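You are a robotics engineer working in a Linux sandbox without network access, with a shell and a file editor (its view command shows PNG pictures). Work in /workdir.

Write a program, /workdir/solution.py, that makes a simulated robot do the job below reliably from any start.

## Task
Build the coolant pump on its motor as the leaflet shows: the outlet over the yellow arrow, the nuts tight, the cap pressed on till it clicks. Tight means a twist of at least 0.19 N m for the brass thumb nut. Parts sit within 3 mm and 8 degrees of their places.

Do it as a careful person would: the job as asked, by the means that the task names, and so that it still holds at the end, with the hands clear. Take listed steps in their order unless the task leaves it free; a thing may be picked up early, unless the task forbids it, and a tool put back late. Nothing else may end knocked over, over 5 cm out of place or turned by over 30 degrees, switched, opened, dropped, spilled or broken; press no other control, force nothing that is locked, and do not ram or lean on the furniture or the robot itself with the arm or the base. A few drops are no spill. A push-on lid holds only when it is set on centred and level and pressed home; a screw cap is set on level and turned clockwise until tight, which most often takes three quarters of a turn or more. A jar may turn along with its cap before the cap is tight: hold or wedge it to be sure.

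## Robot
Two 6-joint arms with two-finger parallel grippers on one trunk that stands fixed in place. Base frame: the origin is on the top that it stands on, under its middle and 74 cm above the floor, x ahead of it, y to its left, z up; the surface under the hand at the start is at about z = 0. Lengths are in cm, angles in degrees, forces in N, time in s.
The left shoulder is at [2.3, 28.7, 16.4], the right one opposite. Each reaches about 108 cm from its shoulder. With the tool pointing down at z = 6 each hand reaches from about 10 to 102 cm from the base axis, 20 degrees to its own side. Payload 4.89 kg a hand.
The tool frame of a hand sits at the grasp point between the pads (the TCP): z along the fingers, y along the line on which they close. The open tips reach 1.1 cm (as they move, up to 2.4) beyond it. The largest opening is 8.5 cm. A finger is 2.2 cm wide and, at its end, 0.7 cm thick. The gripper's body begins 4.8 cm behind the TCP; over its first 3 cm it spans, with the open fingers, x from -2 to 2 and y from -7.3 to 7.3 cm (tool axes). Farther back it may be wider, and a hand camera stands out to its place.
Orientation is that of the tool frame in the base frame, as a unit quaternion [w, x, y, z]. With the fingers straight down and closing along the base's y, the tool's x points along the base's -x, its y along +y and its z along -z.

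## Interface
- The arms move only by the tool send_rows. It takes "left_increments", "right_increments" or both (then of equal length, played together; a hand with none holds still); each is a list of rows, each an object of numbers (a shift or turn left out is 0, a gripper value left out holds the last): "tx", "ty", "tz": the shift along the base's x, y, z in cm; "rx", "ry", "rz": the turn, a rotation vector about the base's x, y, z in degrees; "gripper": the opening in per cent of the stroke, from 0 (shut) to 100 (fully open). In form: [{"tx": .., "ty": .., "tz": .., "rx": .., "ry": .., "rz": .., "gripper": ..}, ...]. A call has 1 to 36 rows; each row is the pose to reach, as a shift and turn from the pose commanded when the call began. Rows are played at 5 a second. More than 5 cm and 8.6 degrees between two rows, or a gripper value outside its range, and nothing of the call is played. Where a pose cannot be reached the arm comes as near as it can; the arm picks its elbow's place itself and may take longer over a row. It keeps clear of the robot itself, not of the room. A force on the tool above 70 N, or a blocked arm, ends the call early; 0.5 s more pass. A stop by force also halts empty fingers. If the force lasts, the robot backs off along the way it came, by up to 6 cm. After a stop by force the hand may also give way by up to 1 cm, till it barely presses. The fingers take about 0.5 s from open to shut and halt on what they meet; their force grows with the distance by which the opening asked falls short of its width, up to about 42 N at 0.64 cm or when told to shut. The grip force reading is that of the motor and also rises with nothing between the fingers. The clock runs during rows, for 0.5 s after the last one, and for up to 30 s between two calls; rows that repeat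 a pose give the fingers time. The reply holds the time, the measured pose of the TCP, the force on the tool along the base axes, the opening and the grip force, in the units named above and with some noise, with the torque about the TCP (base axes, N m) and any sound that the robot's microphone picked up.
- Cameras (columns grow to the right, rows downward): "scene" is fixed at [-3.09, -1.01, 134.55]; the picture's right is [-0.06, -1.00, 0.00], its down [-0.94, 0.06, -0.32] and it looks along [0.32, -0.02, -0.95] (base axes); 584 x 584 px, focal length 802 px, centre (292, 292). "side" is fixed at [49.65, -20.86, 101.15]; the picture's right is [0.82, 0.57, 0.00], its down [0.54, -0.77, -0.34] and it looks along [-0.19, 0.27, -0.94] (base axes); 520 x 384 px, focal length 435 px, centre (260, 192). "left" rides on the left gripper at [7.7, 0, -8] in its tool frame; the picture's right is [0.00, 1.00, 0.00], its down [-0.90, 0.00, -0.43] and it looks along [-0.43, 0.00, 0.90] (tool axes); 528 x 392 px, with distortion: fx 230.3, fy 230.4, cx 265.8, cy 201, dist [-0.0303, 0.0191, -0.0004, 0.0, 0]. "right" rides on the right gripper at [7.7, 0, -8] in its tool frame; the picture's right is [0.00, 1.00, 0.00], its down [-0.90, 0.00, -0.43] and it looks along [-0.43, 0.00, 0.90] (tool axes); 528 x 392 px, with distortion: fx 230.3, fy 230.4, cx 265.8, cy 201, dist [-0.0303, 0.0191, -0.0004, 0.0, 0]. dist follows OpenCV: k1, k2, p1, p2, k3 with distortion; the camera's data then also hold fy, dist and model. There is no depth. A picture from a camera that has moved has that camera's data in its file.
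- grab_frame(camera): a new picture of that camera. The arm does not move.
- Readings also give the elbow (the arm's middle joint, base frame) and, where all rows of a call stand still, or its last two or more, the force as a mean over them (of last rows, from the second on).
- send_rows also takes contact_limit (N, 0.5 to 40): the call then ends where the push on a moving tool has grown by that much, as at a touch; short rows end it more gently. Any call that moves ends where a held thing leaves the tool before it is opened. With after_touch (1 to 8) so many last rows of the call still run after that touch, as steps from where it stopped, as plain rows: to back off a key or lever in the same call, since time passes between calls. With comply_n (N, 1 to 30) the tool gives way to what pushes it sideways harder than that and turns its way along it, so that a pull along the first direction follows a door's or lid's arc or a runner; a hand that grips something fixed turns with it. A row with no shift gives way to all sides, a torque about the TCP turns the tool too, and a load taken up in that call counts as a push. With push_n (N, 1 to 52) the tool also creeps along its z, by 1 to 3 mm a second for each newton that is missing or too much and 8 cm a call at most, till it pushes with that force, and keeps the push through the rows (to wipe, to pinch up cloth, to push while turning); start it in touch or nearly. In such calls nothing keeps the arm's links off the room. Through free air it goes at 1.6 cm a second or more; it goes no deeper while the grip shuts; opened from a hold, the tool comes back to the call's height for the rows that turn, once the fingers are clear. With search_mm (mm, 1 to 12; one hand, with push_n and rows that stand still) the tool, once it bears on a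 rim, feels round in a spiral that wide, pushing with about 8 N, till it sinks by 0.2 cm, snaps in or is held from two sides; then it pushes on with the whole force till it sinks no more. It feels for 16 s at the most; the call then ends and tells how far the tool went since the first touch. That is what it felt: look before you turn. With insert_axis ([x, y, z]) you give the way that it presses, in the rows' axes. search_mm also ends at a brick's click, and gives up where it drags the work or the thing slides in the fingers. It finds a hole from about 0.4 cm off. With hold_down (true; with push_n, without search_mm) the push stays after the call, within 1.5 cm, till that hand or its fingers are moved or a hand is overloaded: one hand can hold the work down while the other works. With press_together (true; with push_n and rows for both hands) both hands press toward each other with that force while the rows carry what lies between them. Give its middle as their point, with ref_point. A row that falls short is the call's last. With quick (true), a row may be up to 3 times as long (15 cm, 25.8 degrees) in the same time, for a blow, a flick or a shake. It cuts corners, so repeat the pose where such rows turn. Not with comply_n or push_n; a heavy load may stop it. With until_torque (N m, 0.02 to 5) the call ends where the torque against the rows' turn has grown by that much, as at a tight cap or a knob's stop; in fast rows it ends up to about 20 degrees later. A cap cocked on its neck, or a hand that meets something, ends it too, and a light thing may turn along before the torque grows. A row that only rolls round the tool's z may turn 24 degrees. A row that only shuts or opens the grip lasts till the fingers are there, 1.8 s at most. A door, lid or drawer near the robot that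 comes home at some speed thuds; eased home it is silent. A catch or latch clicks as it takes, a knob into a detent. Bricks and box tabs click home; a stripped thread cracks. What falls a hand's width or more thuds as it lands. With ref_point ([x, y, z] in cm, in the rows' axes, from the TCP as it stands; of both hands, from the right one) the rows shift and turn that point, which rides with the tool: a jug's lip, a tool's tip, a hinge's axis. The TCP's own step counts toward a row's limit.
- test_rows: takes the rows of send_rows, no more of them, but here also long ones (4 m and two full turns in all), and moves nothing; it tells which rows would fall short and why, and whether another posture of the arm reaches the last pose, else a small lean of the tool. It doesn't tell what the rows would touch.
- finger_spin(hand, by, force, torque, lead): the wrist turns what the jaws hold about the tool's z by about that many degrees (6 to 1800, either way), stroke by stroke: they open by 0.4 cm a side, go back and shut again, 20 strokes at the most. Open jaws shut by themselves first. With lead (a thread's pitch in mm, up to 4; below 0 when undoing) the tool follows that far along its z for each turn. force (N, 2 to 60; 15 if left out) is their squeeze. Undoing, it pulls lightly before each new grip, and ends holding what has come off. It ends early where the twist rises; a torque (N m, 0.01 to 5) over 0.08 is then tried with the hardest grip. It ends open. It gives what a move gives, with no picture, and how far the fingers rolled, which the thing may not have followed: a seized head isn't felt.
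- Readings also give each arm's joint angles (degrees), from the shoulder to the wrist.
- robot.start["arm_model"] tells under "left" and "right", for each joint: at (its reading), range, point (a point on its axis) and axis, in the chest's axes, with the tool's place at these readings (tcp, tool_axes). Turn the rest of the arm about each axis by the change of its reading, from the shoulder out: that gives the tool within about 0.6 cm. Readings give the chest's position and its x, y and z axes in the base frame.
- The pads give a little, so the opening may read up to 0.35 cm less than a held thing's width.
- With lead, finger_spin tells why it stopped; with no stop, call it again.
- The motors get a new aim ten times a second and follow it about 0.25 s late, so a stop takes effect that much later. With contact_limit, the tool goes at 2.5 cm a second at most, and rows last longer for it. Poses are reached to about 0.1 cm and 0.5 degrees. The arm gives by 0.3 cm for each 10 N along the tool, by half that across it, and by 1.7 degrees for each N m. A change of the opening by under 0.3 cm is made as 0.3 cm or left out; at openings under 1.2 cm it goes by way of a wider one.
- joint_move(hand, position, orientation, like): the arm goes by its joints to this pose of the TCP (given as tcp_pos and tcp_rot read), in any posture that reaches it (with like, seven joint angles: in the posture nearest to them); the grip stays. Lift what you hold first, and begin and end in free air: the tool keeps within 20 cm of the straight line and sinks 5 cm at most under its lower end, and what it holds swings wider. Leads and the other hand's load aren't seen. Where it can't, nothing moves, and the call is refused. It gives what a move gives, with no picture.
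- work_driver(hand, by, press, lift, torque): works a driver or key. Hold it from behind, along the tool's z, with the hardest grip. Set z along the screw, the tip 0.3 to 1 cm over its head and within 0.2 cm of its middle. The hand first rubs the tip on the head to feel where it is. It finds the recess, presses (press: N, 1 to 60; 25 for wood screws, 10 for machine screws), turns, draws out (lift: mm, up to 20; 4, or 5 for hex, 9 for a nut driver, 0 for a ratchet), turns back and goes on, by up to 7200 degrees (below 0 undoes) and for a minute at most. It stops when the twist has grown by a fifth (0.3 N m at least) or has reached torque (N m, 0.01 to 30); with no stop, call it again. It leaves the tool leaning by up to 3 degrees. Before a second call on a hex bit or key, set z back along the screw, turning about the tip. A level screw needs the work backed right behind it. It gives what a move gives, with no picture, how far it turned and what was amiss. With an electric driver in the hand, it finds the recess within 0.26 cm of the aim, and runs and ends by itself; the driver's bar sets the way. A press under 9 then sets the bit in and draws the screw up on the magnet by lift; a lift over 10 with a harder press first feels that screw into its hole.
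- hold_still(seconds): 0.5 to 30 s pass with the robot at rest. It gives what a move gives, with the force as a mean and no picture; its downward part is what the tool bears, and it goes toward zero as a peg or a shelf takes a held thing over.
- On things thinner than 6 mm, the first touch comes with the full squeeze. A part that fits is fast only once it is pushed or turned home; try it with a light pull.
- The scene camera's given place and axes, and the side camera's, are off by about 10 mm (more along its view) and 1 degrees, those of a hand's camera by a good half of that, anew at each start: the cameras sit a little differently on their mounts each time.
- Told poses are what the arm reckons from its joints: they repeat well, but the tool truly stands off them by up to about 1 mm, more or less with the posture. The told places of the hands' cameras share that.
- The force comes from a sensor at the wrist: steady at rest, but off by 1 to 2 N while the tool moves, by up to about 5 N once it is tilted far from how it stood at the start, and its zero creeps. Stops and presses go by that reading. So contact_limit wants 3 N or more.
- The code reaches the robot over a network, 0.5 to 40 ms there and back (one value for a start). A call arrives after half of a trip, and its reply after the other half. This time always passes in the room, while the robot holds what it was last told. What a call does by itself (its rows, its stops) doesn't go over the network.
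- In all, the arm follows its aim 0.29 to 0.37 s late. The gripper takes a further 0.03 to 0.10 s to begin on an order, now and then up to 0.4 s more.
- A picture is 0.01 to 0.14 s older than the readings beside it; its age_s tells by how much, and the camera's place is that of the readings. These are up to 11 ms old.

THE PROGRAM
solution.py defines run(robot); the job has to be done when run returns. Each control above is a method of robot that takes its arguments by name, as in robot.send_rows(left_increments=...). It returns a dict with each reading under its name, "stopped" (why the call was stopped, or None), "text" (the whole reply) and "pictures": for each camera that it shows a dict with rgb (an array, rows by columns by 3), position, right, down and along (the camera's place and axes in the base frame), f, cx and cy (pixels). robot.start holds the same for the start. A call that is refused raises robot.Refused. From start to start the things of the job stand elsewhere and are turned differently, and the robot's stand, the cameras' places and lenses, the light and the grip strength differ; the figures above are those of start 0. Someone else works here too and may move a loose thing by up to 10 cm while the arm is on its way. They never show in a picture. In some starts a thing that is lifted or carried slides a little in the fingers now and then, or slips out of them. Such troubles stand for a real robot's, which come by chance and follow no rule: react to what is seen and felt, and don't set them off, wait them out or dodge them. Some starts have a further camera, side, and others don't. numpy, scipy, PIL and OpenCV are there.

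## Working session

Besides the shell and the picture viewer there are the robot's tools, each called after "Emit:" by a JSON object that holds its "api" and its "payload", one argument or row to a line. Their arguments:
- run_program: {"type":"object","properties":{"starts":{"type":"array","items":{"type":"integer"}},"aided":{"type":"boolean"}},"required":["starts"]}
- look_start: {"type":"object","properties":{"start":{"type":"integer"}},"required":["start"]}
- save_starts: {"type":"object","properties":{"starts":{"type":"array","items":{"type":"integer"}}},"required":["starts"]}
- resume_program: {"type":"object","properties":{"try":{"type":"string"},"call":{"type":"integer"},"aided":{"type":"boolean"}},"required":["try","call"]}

Start 0 reads:
time_s: 0.0
left_tcp_pos: [54.23, 14.49, 31.24]
left_tcp_rot: [0.0, 0.0, 1.0, 0.0]
left_ft_force: [0.0, 0.0, 0.0]
left_ft_torque: [0.0, 0.0, 0.0]
left_gripper_width: 8.51
left_grasp_force: 0.0
left_joint angles: [15.7, 6.5, 0.0, 88.2, 94.7, 90.0, 15.8]
left_elbow: [10.4, 40.0, 58.59]
right_tcp_pos: [58.41, -31.93, 32.02]
right_tcp_rot: [-0.001, 0.0, 1.0, 0.0]
right_ft_force: [0.0, 0.0, 0.0]
right_ft_torque: [0.0, 0.0, 0.0]
right_gripper_width: 8.51
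right_grasp_force: 0.1
right_joint angles: [-3.7, 3.4, 0.0, 90.3, 93.7, 90.0, -3.6]
right_elbow: [8.58, -41.5, 58.79]
chest position: [-0.01, 0.02, 16.4]
chest axes: [[1.0, 0.0, 0.0], [0.0, 1.0, 0.0], [0.0, 0.0, 1.0]]
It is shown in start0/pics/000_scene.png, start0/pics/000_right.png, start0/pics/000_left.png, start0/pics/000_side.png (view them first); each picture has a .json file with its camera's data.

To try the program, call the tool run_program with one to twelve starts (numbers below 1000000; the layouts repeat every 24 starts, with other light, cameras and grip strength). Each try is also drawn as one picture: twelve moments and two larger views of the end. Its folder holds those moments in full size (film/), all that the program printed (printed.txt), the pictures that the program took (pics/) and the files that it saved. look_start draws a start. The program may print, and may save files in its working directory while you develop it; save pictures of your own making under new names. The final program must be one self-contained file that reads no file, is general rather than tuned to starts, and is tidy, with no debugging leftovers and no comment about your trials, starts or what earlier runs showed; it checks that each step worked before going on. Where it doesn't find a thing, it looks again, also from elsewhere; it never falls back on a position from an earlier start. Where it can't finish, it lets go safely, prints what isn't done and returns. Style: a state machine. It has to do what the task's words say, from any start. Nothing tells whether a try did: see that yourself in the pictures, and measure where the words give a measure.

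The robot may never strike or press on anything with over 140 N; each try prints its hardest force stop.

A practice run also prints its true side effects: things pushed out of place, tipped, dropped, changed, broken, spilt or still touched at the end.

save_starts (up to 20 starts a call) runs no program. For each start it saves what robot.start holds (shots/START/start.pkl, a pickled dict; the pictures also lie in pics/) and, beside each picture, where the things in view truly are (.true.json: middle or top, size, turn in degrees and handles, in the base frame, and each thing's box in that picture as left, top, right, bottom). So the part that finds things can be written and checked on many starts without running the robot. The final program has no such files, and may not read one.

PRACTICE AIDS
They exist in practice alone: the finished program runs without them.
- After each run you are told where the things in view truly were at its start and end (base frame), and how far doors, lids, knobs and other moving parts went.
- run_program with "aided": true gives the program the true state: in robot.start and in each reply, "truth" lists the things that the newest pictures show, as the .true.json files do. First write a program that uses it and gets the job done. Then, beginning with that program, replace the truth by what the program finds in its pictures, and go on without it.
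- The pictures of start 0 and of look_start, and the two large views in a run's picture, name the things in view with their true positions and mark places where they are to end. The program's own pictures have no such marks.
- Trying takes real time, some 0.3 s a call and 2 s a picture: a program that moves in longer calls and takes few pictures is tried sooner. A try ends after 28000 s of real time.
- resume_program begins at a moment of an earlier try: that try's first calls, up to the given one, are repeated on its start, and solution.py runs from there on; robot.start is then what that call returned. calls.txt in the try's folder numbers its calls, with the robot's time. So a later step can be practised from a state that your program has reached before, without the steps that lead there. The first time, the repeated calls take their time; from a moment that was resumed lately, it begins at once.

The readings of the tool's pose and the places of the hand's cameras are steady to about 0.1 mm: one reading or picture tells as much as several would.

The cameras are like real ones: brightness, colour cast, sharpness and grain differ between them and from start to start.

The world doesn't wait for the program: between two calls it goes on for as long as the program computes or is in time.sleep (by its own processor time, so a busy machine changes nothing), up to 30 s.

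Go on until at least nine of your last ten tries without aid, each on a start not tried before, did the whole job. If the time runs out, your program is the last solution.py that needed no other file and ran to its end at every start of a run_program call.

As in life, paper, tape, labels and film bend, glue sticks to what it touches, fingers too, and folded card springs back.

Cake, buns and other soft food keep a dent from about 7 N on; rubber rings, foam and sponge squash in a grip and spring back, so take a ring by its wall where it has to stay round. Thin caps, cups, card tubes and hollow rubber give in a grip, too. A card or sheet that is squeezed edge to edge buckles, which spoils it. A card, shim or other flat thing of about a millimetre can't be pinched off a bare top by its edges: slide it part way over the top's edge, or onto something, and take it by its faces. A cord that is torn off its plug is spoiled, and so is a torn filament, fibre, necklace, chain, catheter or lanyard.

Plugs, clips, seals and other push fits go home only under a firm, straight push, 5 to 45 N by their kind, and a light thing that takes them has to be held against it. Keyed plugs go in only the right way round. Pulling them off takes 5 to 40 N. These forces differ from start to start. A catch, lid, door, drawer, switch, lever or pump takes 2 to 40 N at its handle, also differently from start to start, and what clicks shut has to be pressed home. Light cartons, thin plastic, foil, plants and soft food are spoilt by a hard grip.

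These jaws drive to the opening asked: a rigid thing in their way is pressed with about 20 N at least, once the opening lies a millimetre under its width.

```bash
cd /workdir; ls -laR . | head -50; cat start0/pics/*.json; nproc; python3 -V; pip list 2>/dev/null
```

```text
.:
total 16
drwxr-xr-x  4 agent agent 4096 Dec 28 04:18 .
drwxr-xr-x 22 root  root  4096 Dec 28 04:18 ..
drwxr-xr-x  2 agent agent 4096 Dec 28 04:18 pics
drwxr-xr-x  3 agent agent 4096 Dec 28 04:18 start0

./pics:
total 8
drwxr-xr-x 2 agent agent 4096 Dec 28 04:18 .
drwxr-xr-x 4 agent agent 4096 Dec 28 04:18 ..

./start0:
total 12
drwxr-xr-x 3 agent agent 4096 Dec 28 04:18 .
drwxr-xr-x 4 agent agent 4096 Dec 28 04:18 ..
drwxr-xr-x 2 agent agent 4096 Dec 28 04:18 pics

./start0/pics:
total 1312
drwxr-xr-x 2 agent agent   4096 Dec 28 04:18 .
drwxr-xr-x 3 agent agent   4096 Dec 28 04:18 ..
-rw-r--r-- 1 agent agent    270 Jan  1  1970 000_left.json
-rw-r--r-- 1 agent agent 260195 Jan  1  1970 000_left.png
-rw-r--r-- 1 agent agent    270 Jan  1  1970 000_right.json
-rw-r--r-- 1 agent agent 254968 Jan  1  1970 000_right.png
-rw-r--r-- 1 agent agent    196 Jan  1  1970 000_scene.json
-rw-r--r-- 1 agent agent 469607 Jan  1  1970 000_scene.png
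-rw-r--r-- 1 agent agent    196 Jan  1  1970 000_side.json
-rw-r--r-- 1 agent agent 324465 Jan  1  1970 000_side.png
{"position": [46.58, 14.45, 39.17], "right": [-0.0012, 1.0, -0.0015], "down": [0.9025, 0.0017, 0.4308], "along": [0.4309, -0.0009, -0.9025], "f": 230.3, "cx": 265.8, "cy": 201.0, "fy": 230.4, "dist": [-0.0303, 0.0191, -0.0004, 0.0, 0], "model": "radial", "age_s": 0.029}{"position": [50.72, -31.89, 40.03], "right": [-0.0005, 1.0, -0.001], "down": [0.9031, 0.0009, 0.4294], "along": [0.4294, -0.0007, -0.9031], "f": 230.3, "cx": 265.8, "cy": 201.0, "fy": 230.4, "dist": [-0.0303, 0.0191, -0.0004, 0.0, 0], "model": "radial", "age_s": 0.039}{"position": [-3.09, -1.01, 134.55], "right": [-0.0639, -0.998, 0.0], "down": [-0.9438, 0.0605, -0.3248], "along": [0.3242, -0.0208, -0.9458], "f": 802.3, "cx": 292.0, "cy": 292.0, "age_s": 0.035}{"position": [49.65, -20.86, 101.15], "right": [0.8185, 0.5745, 0.0], "down": [0.5412, -0.7711, -0.3354], "along": [-0.1927, 0.2745, -0.9421], "f": 435.0, "cx": 260.0, "cy": 192.0, "age_s": 0.052}2
Python 3.13.15
```

View /workdir/start0/pics/000_scene.png

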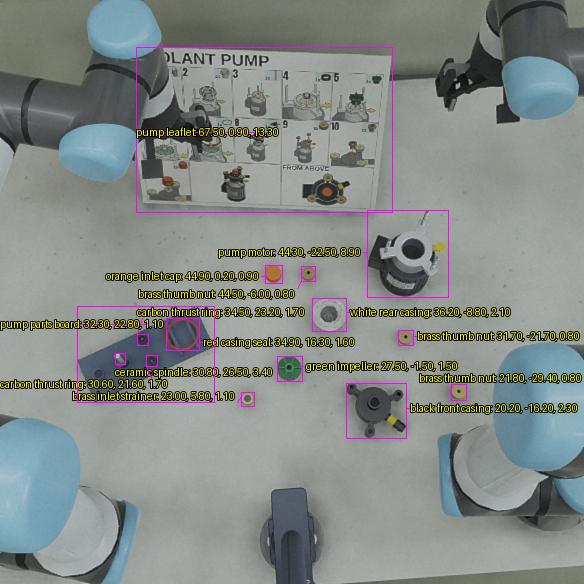

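View /workdir/start0/pics/000_right.png

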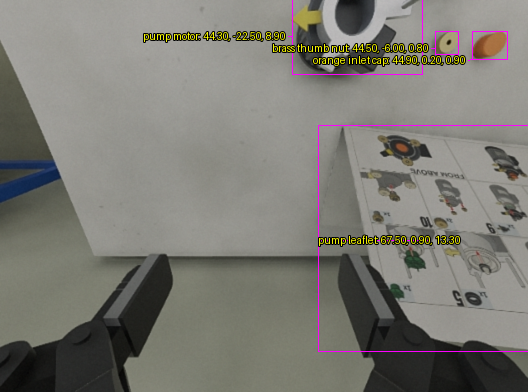

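View /workdir/start0/pics/000_left.png

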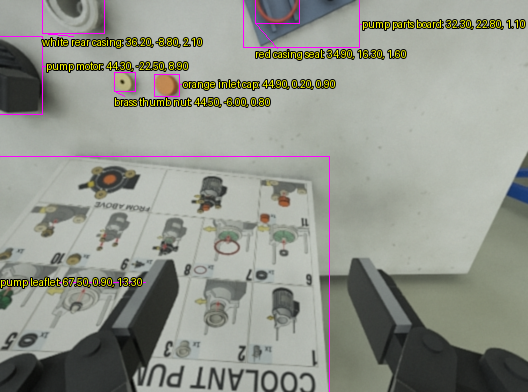

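View /workdir/start0/pics/000_side.png

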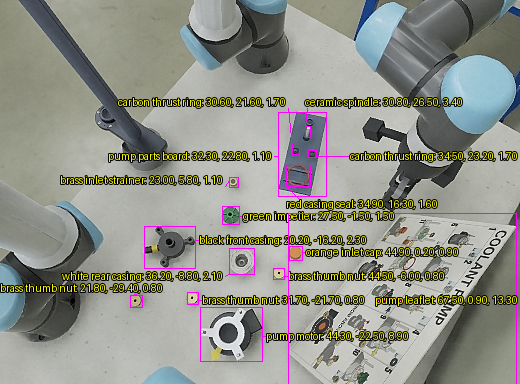

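Emit:
{"api": "save_starts", "payload": {
  "starts": [0,1,2,3,4,5,6,7,8,9,10,11]
}}

```text
shots/0: start.pkl, pics/000_scene.true.json, pics/000_right.true.json, pics/000_left.true.json, pics/000_side.true.json
shots/1: start.pkl, pics/000_scene.true.json, pics/000_right.true.json, pics/000_left.true.json, pics/000_side.true.json
shots/2: start.pkl, pics/000_scene.true.json, pics/000_right.true.json, pics/000_left.true.json, pics/000_side.true.json
shots/3: start.pkl, pics/000_scene.true.json, pics/000_right.true.json, pics/000_left.true.json, pics/000_side.true.json
shots/4: start.pkl, pics/000_scene.true.json, pics/000_right.true.json, pics/000_left.true.json, pics/000_side.true.json
shots/5: start.pkl, pics/000_scene.true.json, pics/000_right.true.json, pics/000_left.true.json, pics/000_side.true.json
shots/6: start.pkl, pics/000_scene.true.json, pics/000_right.true.json, pics/000_left.true.json, pics/000_side.true.json
shots/7: start.pkl, pics/000_scene.true.json, pics/000_right.true.json, pics/000_left.true.json, pics/000_side.true.json
shots/8: start.pkl, pics/000_scene.true.json, pics/000_right.true.json, pics/000_left.true.json, pics/000_side.true.json
shots/9: start.pkl, pics/000_scene.true.json, pics/000_right.true.json, pics/000_left.true.json, pics/000_side.true.json
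shots/10: start.pkl, pics/000_scene.true.json, pics/000_right.true.json, pics/000_left.true.json, pics/000_side.true.json
shots/11: start.pkl, pics/000_scene.true.json, pics/000_right.true.json, pics/000_left.true.json, pics/000_side.true.json
```

```bash
cd /workdir; ls -R shots | head -40; for f in shots/0/*.true.json shots/0/*/*.true.json; do echo $f; cat $f; echo; done 2>/dev/null | head -c 9000; free -g; python3 -c "import cv2, scipy, numpy; print(cv2.__version__, scipy.__version__, numpy.__version__)"
```

```text
shots:
0
1
10
11
2
3
4
5
6
7
8
9

shots/0:
pics
start.pkl

shots/0/pics:
000_left.json
000_left.png
000_left.true.json
000_right.json
000_right.png
000_right.true.json
000_scene.json
000_scene.png
000_scene.true.json
000_side.json
000_side.png
000_side.true.json

shots/1:
pics
start.pkl

shots/1/pics:
000_left.json
000_left.png
000_left.true.json
shots/0/*.true.json

shots/0/pics/000_left.true.json
{"time_s": 0.0, "things": [{"name": "pump motor", "centre": [44.3, -22.5, 8.9], "size": [11.6, 9.6, 17.8], "yaw": -116.0, "tilt": 0, "foot_top_z": [0.0, 17.8], "box": [-13, 36, 42, 114]}, {"name": "white rear casing", "centre": [36.2, -8.8, 2.1], "size": [5.8, 5.8, 4.1], "yaw": -138.0, "tilt": 0, "foot_top_z": [0.0, 4.1], "box": [42, -5, 104, 33]}, {"name": "ceramic spindle", "centre": [30.8, 26.5, 3.4], "size": [0.8, 0.8, 5.6], "yaw": -68.0, "tilt": 0, "foot_top_z": [0.6, 6.2]}, {"name": "carbon thrust ring", "centre": [30.6, 21.6, 1.7], "size": [1.8, 1.8, 0.5], "yaw": -68.0, "tilt": 0, "foot_top_z": [1.4, 1.9]}, {"name": "carbon thrust ring", "centre": [34.5, 23.2, 1.7], "size": [1.8, 1.8, 0.5], "yaw": -68.0, "tilt": 0, "foot_top_z": [1.4, 1.9]}, {"name": "green impeller", "centre": [27.5, -1.5, 1.5], "size": [4.2, 4.2, 3.0], "yaw": 87.0, "tilt": 0, "foot_top_z":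 [0.0, 3.0]}, {"name": "red casing seal", "centre": [34.9, 16.3, 1.6], "size": [5.7, 5.7, 0.4], "yaw": -68.0, "tilt": 0, "foot_top_z": [1.4, 1.8], "box": [255, -1, 299, 23]}, {"name": "black front casing", "centre": [20.2, -16.2, 2.3], "size": [10.6, 8.4, 4.6], "yaw": -163.0, "tilt": 0, "foot_top_z": [0.0, 4.6]}, {"name": "brass inlet strainer", "centre": [23.0, 5.8, 1.1], "size": [2.2, 2.2, 2.1], "yaw": -51.0, "tilt": 0, "foot_top_z": [0.0, 2.1]}, {"name": "brass thumb nut", "centre": [44.5, -6.0, 0.8], "size": [2.5, 2.4, 1.5], "yaw": -74.0, "tilt": 0, "foot_top_z": [0.0, 1.5], "box": [114, 72, 135, 91]}, {"name": "brass thumb nut", "centre": [31.7, -21.7, 0.8], "size": [2.5, 2.4, 1.5], "yaw": 28.0, "tilt": 0, "foot_top_z": [0.0, 1.5]}, {"name": "brass thumb nut", "centre": [21.8, -29.4, 0.8], "size": [2.5, 2.4, 1.5], "yaw": -66.0, "tilt": 0, "foot_top_z": [0.0, 1.5]}, {"name": "orange inlet cap", "centre": [44.9, 0.2, 0.9], "size": [2.8, 2.8, 1.8], "yaw": -149.0, "tilt": 0, "foot_top_z": [0.0, 1.8], "box": [154, 74, 179, 96]}, {"name": "pump leaflet", "centre": [67.5, 0.9, 13.3], "size": [42.0, 19.3, 26.5], "yaw": -97.0, "tilt": 0, "foot_top_z": [0.0, 26.5], "box": [-16, 156, 329, 411]}, {"name": "pump parts board", "centre": [32.3, 22.8, 1.1], "size": [22.0, 8.0, 2.2], "yaw": -68.0, "tilt": 0, "foot_top_z": [0.0, 2.2], "box": [243, -2, 359, 47]}]}
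shots/0/pics/000_right.true.json
{"time_s": 0.0, "things": [{"name": "pump motor", "centre": [44.3, -22.5, 8.9], "size": [11.6, 9.6, 17.8], "yaw": -116.0, "tilt": 0, "foot_top_z": [0.0, 17.8], "box": [292, -2, 422, 74]}, {"name": "white rear casing", "centre": [36.2, -8.8, 2.1], "size": [5.8, 5.8, 4.1], "yaw": -138.0, "tilt": 0, "foot_top_z": [0.0, 4.1]}, {"name": "ceramic spindle", "centre": [30.8, 26.5, 3.4], "size": [0.8, 0.8, 5.6], "yaw": -68.0, "tilt": 0, "foot_top_z": [0.6, 6.2]}, {"name": "carbon thrust ring", "centre": [30.6, 21.6, 1.7], "size": [1.8, 1.8, 0.5], "yaw": -68.0, "tilt": 0, "foot_top_z": [1.4, 1.9]}, {"name": "carbon thrust ring", "centre": [34.5, 23.2, 1.7], "size": [1.8, 1.8, 0.5], "yaw": -68.0, "tilt": 0, "foot_top_z": [1.4, 1.9]}, {"name": "green impeller", "centre": [27.5, -1.5, 1.5], "size": [4.2, 4.2, 3.0], "yaw": 87.0, "tilt": 0, "foot_top_z": [0.0, 3.0]}, {"name": "red casing seal", "centre": [34.9, 16.3, 1.6], "size": [5.7, 5.7, 0.4], "yaw": -68.0, "tilt": 0, "foot_top_z": [1.4, 1.8]}, {"name": "black front casing", "centre": [20.2, -16.2, 2.3], "size": [10.6, 8.4, 4.6], "yaw": -163.0, "tilt": 0, "foot_top_z": [0.0, 4.6]}, {"name": "brass inlet strainer", "centre": [23.0, 5.8, 1.1], "size": [2.2, 2.2, 2.1], "yaw": -51.0, "tilt": 0, "foot_top_z": [0.0, 2.1]}, {"name": "brass thumb nut", "centre": [44.5, -6.0, 0.8], "size": [2.5, 2.4, 1.5], "yaw": -74.0, "tilt": 0, "foot_top_z": [0.0, 1.5], "box": [435, 31, 458, 54]}, {"name": "brass thumb nut", "centre": [31.7, -21.7, 0.8], "size": [2.5, 2.4, 1.5], "yaw": 28.0, "tilt": 0, "foot_top_z": [0.0, 1.5]}, {"name": "brass thumb nut", "centre": [21.8, -29.4, 0.8], "size": [2.5, 2.4, 1.5], "yaw": -66.0, "tilt": 0, "foot_top_z": [0.0, 1.5]}, {"name": "orange inlet cap", "centre": [44.9, 0.2, 0.9], "size":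 [2.8, 2.8, 1.8], "yaw": -149.0, "tilt": 0, "foot_top_z": [0.0, 1.8], "box": [472, 31, 507, 59]}, {"name": "pump leaflet", "centre": [67.5, 0.9, 13.3], "size": [42.0, 19.3, 26.5], "yaw": -97.0, "tilt": 0, "foot_top_z": [0.0, 26.5], "box": [318, 125, 543, 351]}, {"name": "pump parts board", "centre": [32.3, 22.8, 1.1], "size": [22.0, 8.0, 2.2], "yaw": -68.0, "tilt": 0, "foot_top_z": [0.0, 2.2]}]}
shots/0/pics/000_scene.true.json
{"time_s": 0.0, "things": [{"name": "pump motor", "centre": [44.3, -22.5, 8.9], "size": [11.6, 9.6, 17.8], "yaw": -116.0, "tilt": 0, "foot_top_z": [0.0, 17.8], "box": [367, 210, 448, 297]}, {"name": "white rear casing", "centre": [36.2, -8.8, 2.1], "size": [5.8, 5.8, 4.1], "yaw": -138.0, "tilt": 0, "foot_top_z": [0.0, 4.1], "box": [312, 298, 346, 331]}, {"name": "ceramic spindle", "centre": [30.8, 26.5, 3.4], "size": [0.8, 0.8, 5.6], "yaw": -68.0, "tilt": 0, "foot_top_z": [0.6, 6.2], "box": [115, 353, 125, 364]}, {"name": "carbon thrust ring", "centre": [30.6, 21.6, 1.7], "size": [1.8, 1.8, 0.5], "yaw": -68.0, "tilt": 0, "foot_top_z": [1.4, 1.9], "box": [146, 355, 157, 366]}, {"name": "carbon thrust ring", "centre": [34.5, 23.2, 1.7], "size": [1.8, 1.8, 0.5], "yaw": -68.0, "tilt": 0, "foot_top_z": [1.4, 1.9], "box": [137, 334, 148, 345]}, {"name": "green impeller", "centre": [27.5, -1.5, 1.5], "size": [4.2, 4.2, 3.0], "yaw": 87.0, "tilt": 0, "foot_top_z": [0.0, 3.0], "box": [277, 356, 302, 381]}, {"name": "red casing seal", "centre": [34.9, 16.3, 1.6], "size": [5.7, 5.7, 0.4], "yaw": -68.0, "tilt": 0, "foot_top_z": [1.4, 1.8], "box": [166, 318, 199, 350]}, {"name": "black front casing", "centre": [20.2, -16.2, 2.3], "size": [10.6, 8.4, 4.6], "yaw": -163.0, "tilt": 0, "foot_top_z": [0.0, 4.6], "box": [346, 383, 406, 438]}, {"name": "brass inlet strainer",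 "centre": [23.0, 5.8, 1.1], "size": [2.2, 2.2, 2.1], "yaw": -51.0, "tilt": 0, "foot_top_z": [0.0, 2.1], "box": [241, 392, 254, 406]}, {"name": "brass thumb nut", "centre": [44.5, -6.0, 0.8], "size": [2.5, 2.4, 1.5], "yaw": -74.0, "tilt": 0, "foot_top_z": [0.0, 1.5], "box": [301, 266, 315, 281]}, {"name": "brass thumb nut", "centre": [31.7, -21.7, 0.8], "size": [2.5, 2.4, 1.5], "yaw": 28.0, "tilt": 0, "foot_top_z": [0.0, 1.5], "box": [398, 330, 413, 345]}, {"name": "brass thumb nut", "centre": [21.8, -29.4, 0.8], "size": [2.5, 2.4, 1.5], "yaw": -66.0, "tilt": 0, "foot_top_z": [0.0, 1.5], "box": [451, 384, 466, 400]}, {"name": "orange inlet cap", "centre": [44.9, 0.2, 0.9], "size": [2.8, 2.8, 1.8], "yaw": -149.0, "tilt": 0, "foot_top_z": [0.0, 1.8], "box": [265, 265, 282, 283]}, {"name": "pump leaflet", "centre": [67.5, 0.9, 13.3], "size": [42.0, 19.3, 26.5], "yaw": -97.0, "tilt": 0, "foot_top_z": [0.0, 26.5], "box": [136, 47, 392, 212]}, {"name": "pump parts board", "centre": [32.3, 22.8, 1.1], "size": [22.0, 8.0, 2.2], "yaw": -68.0, "tilt": 0, "foot_top_z": [0.0, 2.2], "box": [77, 306, 214, 402]}]}
shots/0/pics/000_side.true.json
{"time_s": 0.0, "things": [{"name": "pump motor", "centre": [44.3, -22.5, 8.9], "size": [11.6, 9.6, 17.8], "yaw": -116.0, "tilt": 0, "foot_top_z": [0.0, 17.8], "box": [200, 307, 262, 361]}, {"name": "white rear casing", "centre": [36.2, -8.8, 2.1], "size": [5.8, 5.8, 4.1], "yaw": -138.0, "tilt": 0, "foot_top_z": [0.0, 4.1], "box": [229, 248, 254, 274]}, {"name": "ceramic spindle", "centre": [30.8, 26.5, 3.4], "size": [0.8, 0.8, 5.6], "yaw": -68.0, "tilt": 0, "foot_top_z": [0.6, 6.2], "box": [305, 126, 310, 137]}, {"name": "carbon thrust ring", "centre": [30.6, 21.6, 1.7], "size": [1.8, 1.8, 0.5], "yaw": -68.0, "tilt": 0, "foot_top_z": [1.4, 1.9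], "box": [292, 147, 299, 154]}, {"name": "carbon thrust ring", "centre": [34.5, 23.2, 1.7], "size": [1.8, 1.8, 0.5], "yaw": -68.0, "tilt": 0, "foot_top_z": [1.4, 1.9], "box": [308, 150, 316, 157]}, {"name": "green impeller", "centre": [27.5, -1.5, 1.5], "size": [4.2, 4.2, 3.0], "yaw": 87.0, "tilt": 0, "foot_top_z": [0.0, 3.0], "box": [222, 206, 239, 224]}, {"name": "red casing seal", "centre": [34.9, 16.3, 1.6], "size": [5.7, 5.7, 0.4], "yaw": -68.0, "tilt": 0, "foot_top_z": [1.4, 1.8], "box": [286, 165, 310, 186]}, {"name": "black front casing", "centre": [20.2, -16.2, 2.3], "size": [10.6, 8.4, 4.6], "yaw": -163.0, "tilt": 0, "foot_top_z": [0.0, 4.6], "box": [144, 226, 195, 268]}, {"name": "brass inlet strainer", "centre": [23.0, 5.8, 1.1], "size": [2.2, 2.2, 2.1], "yaw": -51.0, "tilt": 0, "foot_top_z": [0.0, 2.1], "box": [229, 177, 238, 187]}, {"name": "brass thumb nut", "centre": [44.5, -6.0, 0.8], "size": [2.5, 2.4, 1.5], "yaw": -74.0, "tilt": 0, "foot_top_z": [0.0, 1.5], "box": [273, 268, 284, 279]}, {"name": "brass thumb nut", "centre": [31.7, -21.7, 0.8], "size": [2.5, 2.4, 1.5], "yaw": 28.0, "tilt": 0, "foot_top_z": [0.0, 1.5], "box": [187, 292, 198, 304]}, {"name": "brass thumb nut", "centre": [21.8, -29.4, 0.8], "size": [2.5, 2.4, 1.5], "yaw": -66.0, "t               total        used        free      shared  buff/cache   available
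Mem:               3           0           3           0           0           3
Swap:              0           0           0
4.12.0 1.16.1 2.3.5
```

Emit:
{"api": "save_starts", "payload": {
  "starts": [12,13,14,15,16,17,18,19,20,21,22,23]
}}

```text
shots/12: start.pkl, pics/000_scene.true.json, pics/000_right.true.json, pics/000_left.true.json, pics/000_side.true.json
shots/13: start.pkl, pics/000_scene.true.json, pics/000_right.true.json, pics/000_left.true.json, pics/000_side.true.json
shots/14: start.pkl, pics/000_scene.true.json, pics/000_right.true.json, pics/000_left.true.json, pics/000_side.true.json
shots/15: start.pkl, pics/000_scene.true.json, pics/000_right.true.json, pics/000_left.true.json, pics/000_side.true.json
shots/16: start.pkl, pics/000_scene.true.json, pics/000_right.true.json, pics/000_left.true.json, pics/000_side.true.json
shots/17: start.pkl, pics/000_scene.true.json, pics/000_right.true.json, pics/000_left.true.json, pics/000_side.true.json
shots/18: start.pkl, pics/000_scene.true.json, pics/000_right.true.json, pics/000_left.true.json, pics/000_side.true.json
shots/19: start.pkl, pics/000_scene.true.json, pics/000_right.true.json, pics/000_left.true.json, pics/000_side.true.json
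shots/20: start.pkl, pics/000_scene.true.json, pics/000_right.true.json, pics/000_left.true.json, pics/000_side.true.json
shots/21: start.pkl, pics/000_scene.true.json, pics/000_right.true.json, pics/000_left.true.json, pics/000_side.true.json
shots/22: start.pkl, pics/000_scene.true.json, pics/000_right.true.json, pics/000_left.true.json, pics/000_side.true.json
shots/23: start.pkl, pics/000_scene.true.json, pics/000_right.true.json, pics/000_left.true.json, pics/000_side.true.json
```

```bash
cd /workdir; mkdir -p tmp; cat > tmp/a.py <<'E'
import cv2, numpy as np, pickle, json, os
ims=[cv2.imread(f'shots/{i}/pics/000_scene.png') for i in range(12)]
rows=[np.hstack(ims[r*3:r*3+3]) for r in range(4)]
cv2.imwrite('tmp/m0.png',np.vstack(rows[:2]))
cv2.imwrite('tmp/m1.png',np.vstack(rows[2:]))
s=pickle.load(open('shots/0/start.pkl','rb'))
for k,v in s.items():
    if k=='pictures': print({c:{kk:(vv.shape if kk=='rgb' else vv) for kk,vv in p.items()} for c,p in v.items()})
    else: print(k,v)
im=ims[0][40:220,130:400]
cv2.imwrite('tmp/leaf.png',cv2.resize(im,None,fx=5,fy=5,interpolation=cv2.INTER_CUBIC))
E
python3 tmp/a.py
```

```text
stopped None
text time_s: 0.0
left_tcp_pos: [54.23, 14.49, 31.24]
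left_tcp_rot: [0.0, 0.0, 1.0, 0.0]
left_ft_force: [0.0, 0.0, 0.0]
left_ft_torque: [0.0, 0.0, 0.0]
left_gripper_width: 8.51
left_grasp_force: 0.0
left_joint angles: [15.7, 6.5, 0.0, 88.2, 94.7, 90.0, 15.8]
left_elbow: [10.4, 40.0, 58.59]
right_tcp_pos: [58.41, -31.93, 32.02]
right_tcp_rot: [-0.001, 0.0, 1.0, 0.0]
right_ft_force: [0.0, 0.0, 0.0]
right_ft_torque: [0.0, 0.0, 0.0]
right_gripper_width: 8.51
right_grasp_force: 0.1
right_joint angles: [-3.7, 3.4, 0.0, 90.3, 93.7, 90.0, -3.6]
right_elbow: [8.58, -41.5, 58.79]
chest position: [-0.01, 0.02, 16.4]
chest axes: [[1.0, 0.0, 0.0], [0.0, 1.0, 0.0], [0.0, 0.0, 1.0]]
time_s 0.0
left_tcp_pos [54.23, 14.49, 31.24]
left_tcp_rot [0.0, 0.0, 1.0, 0.0]
left_ft_force [0.0, 0.0, 0.0]
left_ft_torque [0.0, 0.0, 0.0]
left_gripper_width 8.51
left_grasp_force 0.0
left_joint angles [15.7, 6.5, 0.0, 88.2, 94.7, 90.0, 15.8]
left_elbow [10.4, 40.0, 58.59]
right_tcp_pos [58.41, -31.93, 32.02]
right_tcp_rot [-0.001, 0.0, 1.0, 0.0]
right_ft_force [0.0, 0.0, 0.0]
right_ft_torque [0.0, 0.0, 0.0]
right_gripper_width 8.51
right_grasp_force 0.1
right_joint angles [-3.7, 3.4, 0.0, 90.3, 93.7, 90.0, -3.6]
right_elbow [8.58, -41.5, 58.79]
chest position [-0.01, 0.02, 16.4]
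chest axes [[1.0, 0.0, 0.0], [0.0, 1.0, 0.0], [0.0, 0.0, 1.0]]
{'scene': {'position': array([ -3.09,  -1.01, 134.55]), 'right': array([-0.0639, -0.998 ,  0.    ]), 'down': array([-0.9438,  0.0605, -0.3248]), 'along': array([ 0.3242, -0.0208, -0.9458]), 'f': 802.3, 'cx': 292.0, 'cy': 292.0, 'age_s': 0.035, 'rgb': (584, 584, 3)}, 'right': {'position': array([ 50.72, -31.89,  40.03]), 'right': array([-5.e-04,  1.e+00, -1.e-03]), 'down': array([9.031e-01, 9.000e-04, 4.294e-01]), 'along': array([ 4.294e-01, -7.000e-04, -9.031e-01]), 'f': 230.3, 'cx': 265.8, 'cy': 201.0, 'fy': 230.4, 'dist': array([-0.0303,  0.0191, -0.0004,  0.    ,  0.    ]), 'model': 'radial', 'age_s': 0.039, 'rgb': (392, 528, 3)}, 'left': {'position': array([46.58, 14.45, 39.17]), 'right': array([-0.0012,  1.    , -0.0015]), 'down': array([0.9025, 0.0017, 0.4308]), 'along': array([ 4.309e-01, -9.000e-04, -9.025e-01]), 'f': 230.3, 'cx': 265.8, 'cy': 201.0, 'fy': 230.4, 'dist': array([-0.0303,  0.0191, -0.0004,  0.    ,  0.    ]), 'model': 'radial', 'age_s': 0.029, 'rgb': (392, 528, 3)}, 'side': {'position': array([ 49.65, -20.86, 101.15]), 'right': array([0.8185, 0.5745, 0.    ]), 'down': array([ 0.5412, -0.7711, -0.3354]), 'along': array([-0.1927,  0.2745, -0.9421]), 'f': 435.0, 'cx': 260.0, 'cy': 192.0, 'age_s': 0.052, 'rgb': (384, 520, 3)}}
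arm_model {'left': {'at': [15.74, 6.48, 0.0, 88.16, 94.68, 90.0, 15.77], 'range': [[-170.0, 170.0], [-95.0, 112.0], [0.0, 0.0], [2.0, 164.0], [-66.0, 273.0], [-170.0, 170.0], [-175.0, 175.0]], 'point': [[6.0, 42.0, 0.0], [2.26, 28.72, 0.0], [2.26, 28.72, 0.0], [10.43, 40.02, 42.23], [48.03, 29.42, 39.06], [44.59, 17.2, 39.06], [54.22, 14.48, 29.06]], 'axis': [[0.0, 0.0, -1.0], [0.2713, 0.9625, 0.0], [0.0, 0.0, 0.0], [0.2713, 0.9625, 0.0], [-0.2713, -0.9625, 0.0], [0.9625, -0.2713, 0.0005], [-0.0005, 0.0002, 1.0]], 'slides': [False, False, False, False, False, False, False], 'tcp': [54.23, 14.48, 14.86], 'tool_axes': [[-1.0, -0.0005, -0.0005], [-0.0005, 1.0, -0.0002], [0.0005, -0.0002, -1.0]]}, 'right': {'at': [-3.66, 3.44, 0.0, 90.33, 93.71, 89.99, -3.63], 'range': [[-170.0, 170.0], [-95.0, 112.0], [0.0, 0.0], [2.0, 164.0], [-66.0, 273.0], [-170.0, 170.0], [-175.0, 175.0]], 'point': [[6.0, -42.0, 0.0], [6.88, -28.23, 0.0], [6.88, -28.23, 0.0], [8.59, -41.46, 42.43], [47.63, -43.96, 39.85], [48.44, -31.29, 39.85], [58.41, -31.92, 29.84]], 'axis': [[0.0, 0.0, 1.0], [0.0638, 0.998, 0.0], [0.0, 0.0, 0.0], [0.0638, 0.998, 0.0], [-0.0638, -0.998, 0.0], [-0.998, 0.0638, 0.001], [-0.001, 0.0003, -1.0]], 'slides': [False, False, False, False, False, False, False], 'tcp': [58.39, -31.92, 15.63], 'tool_axes': [[-1.0, 0.0005, 0.001], [0.0005, 1.0, 0.0003], [-0.001, 0.0003, -1.0]]}}
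```

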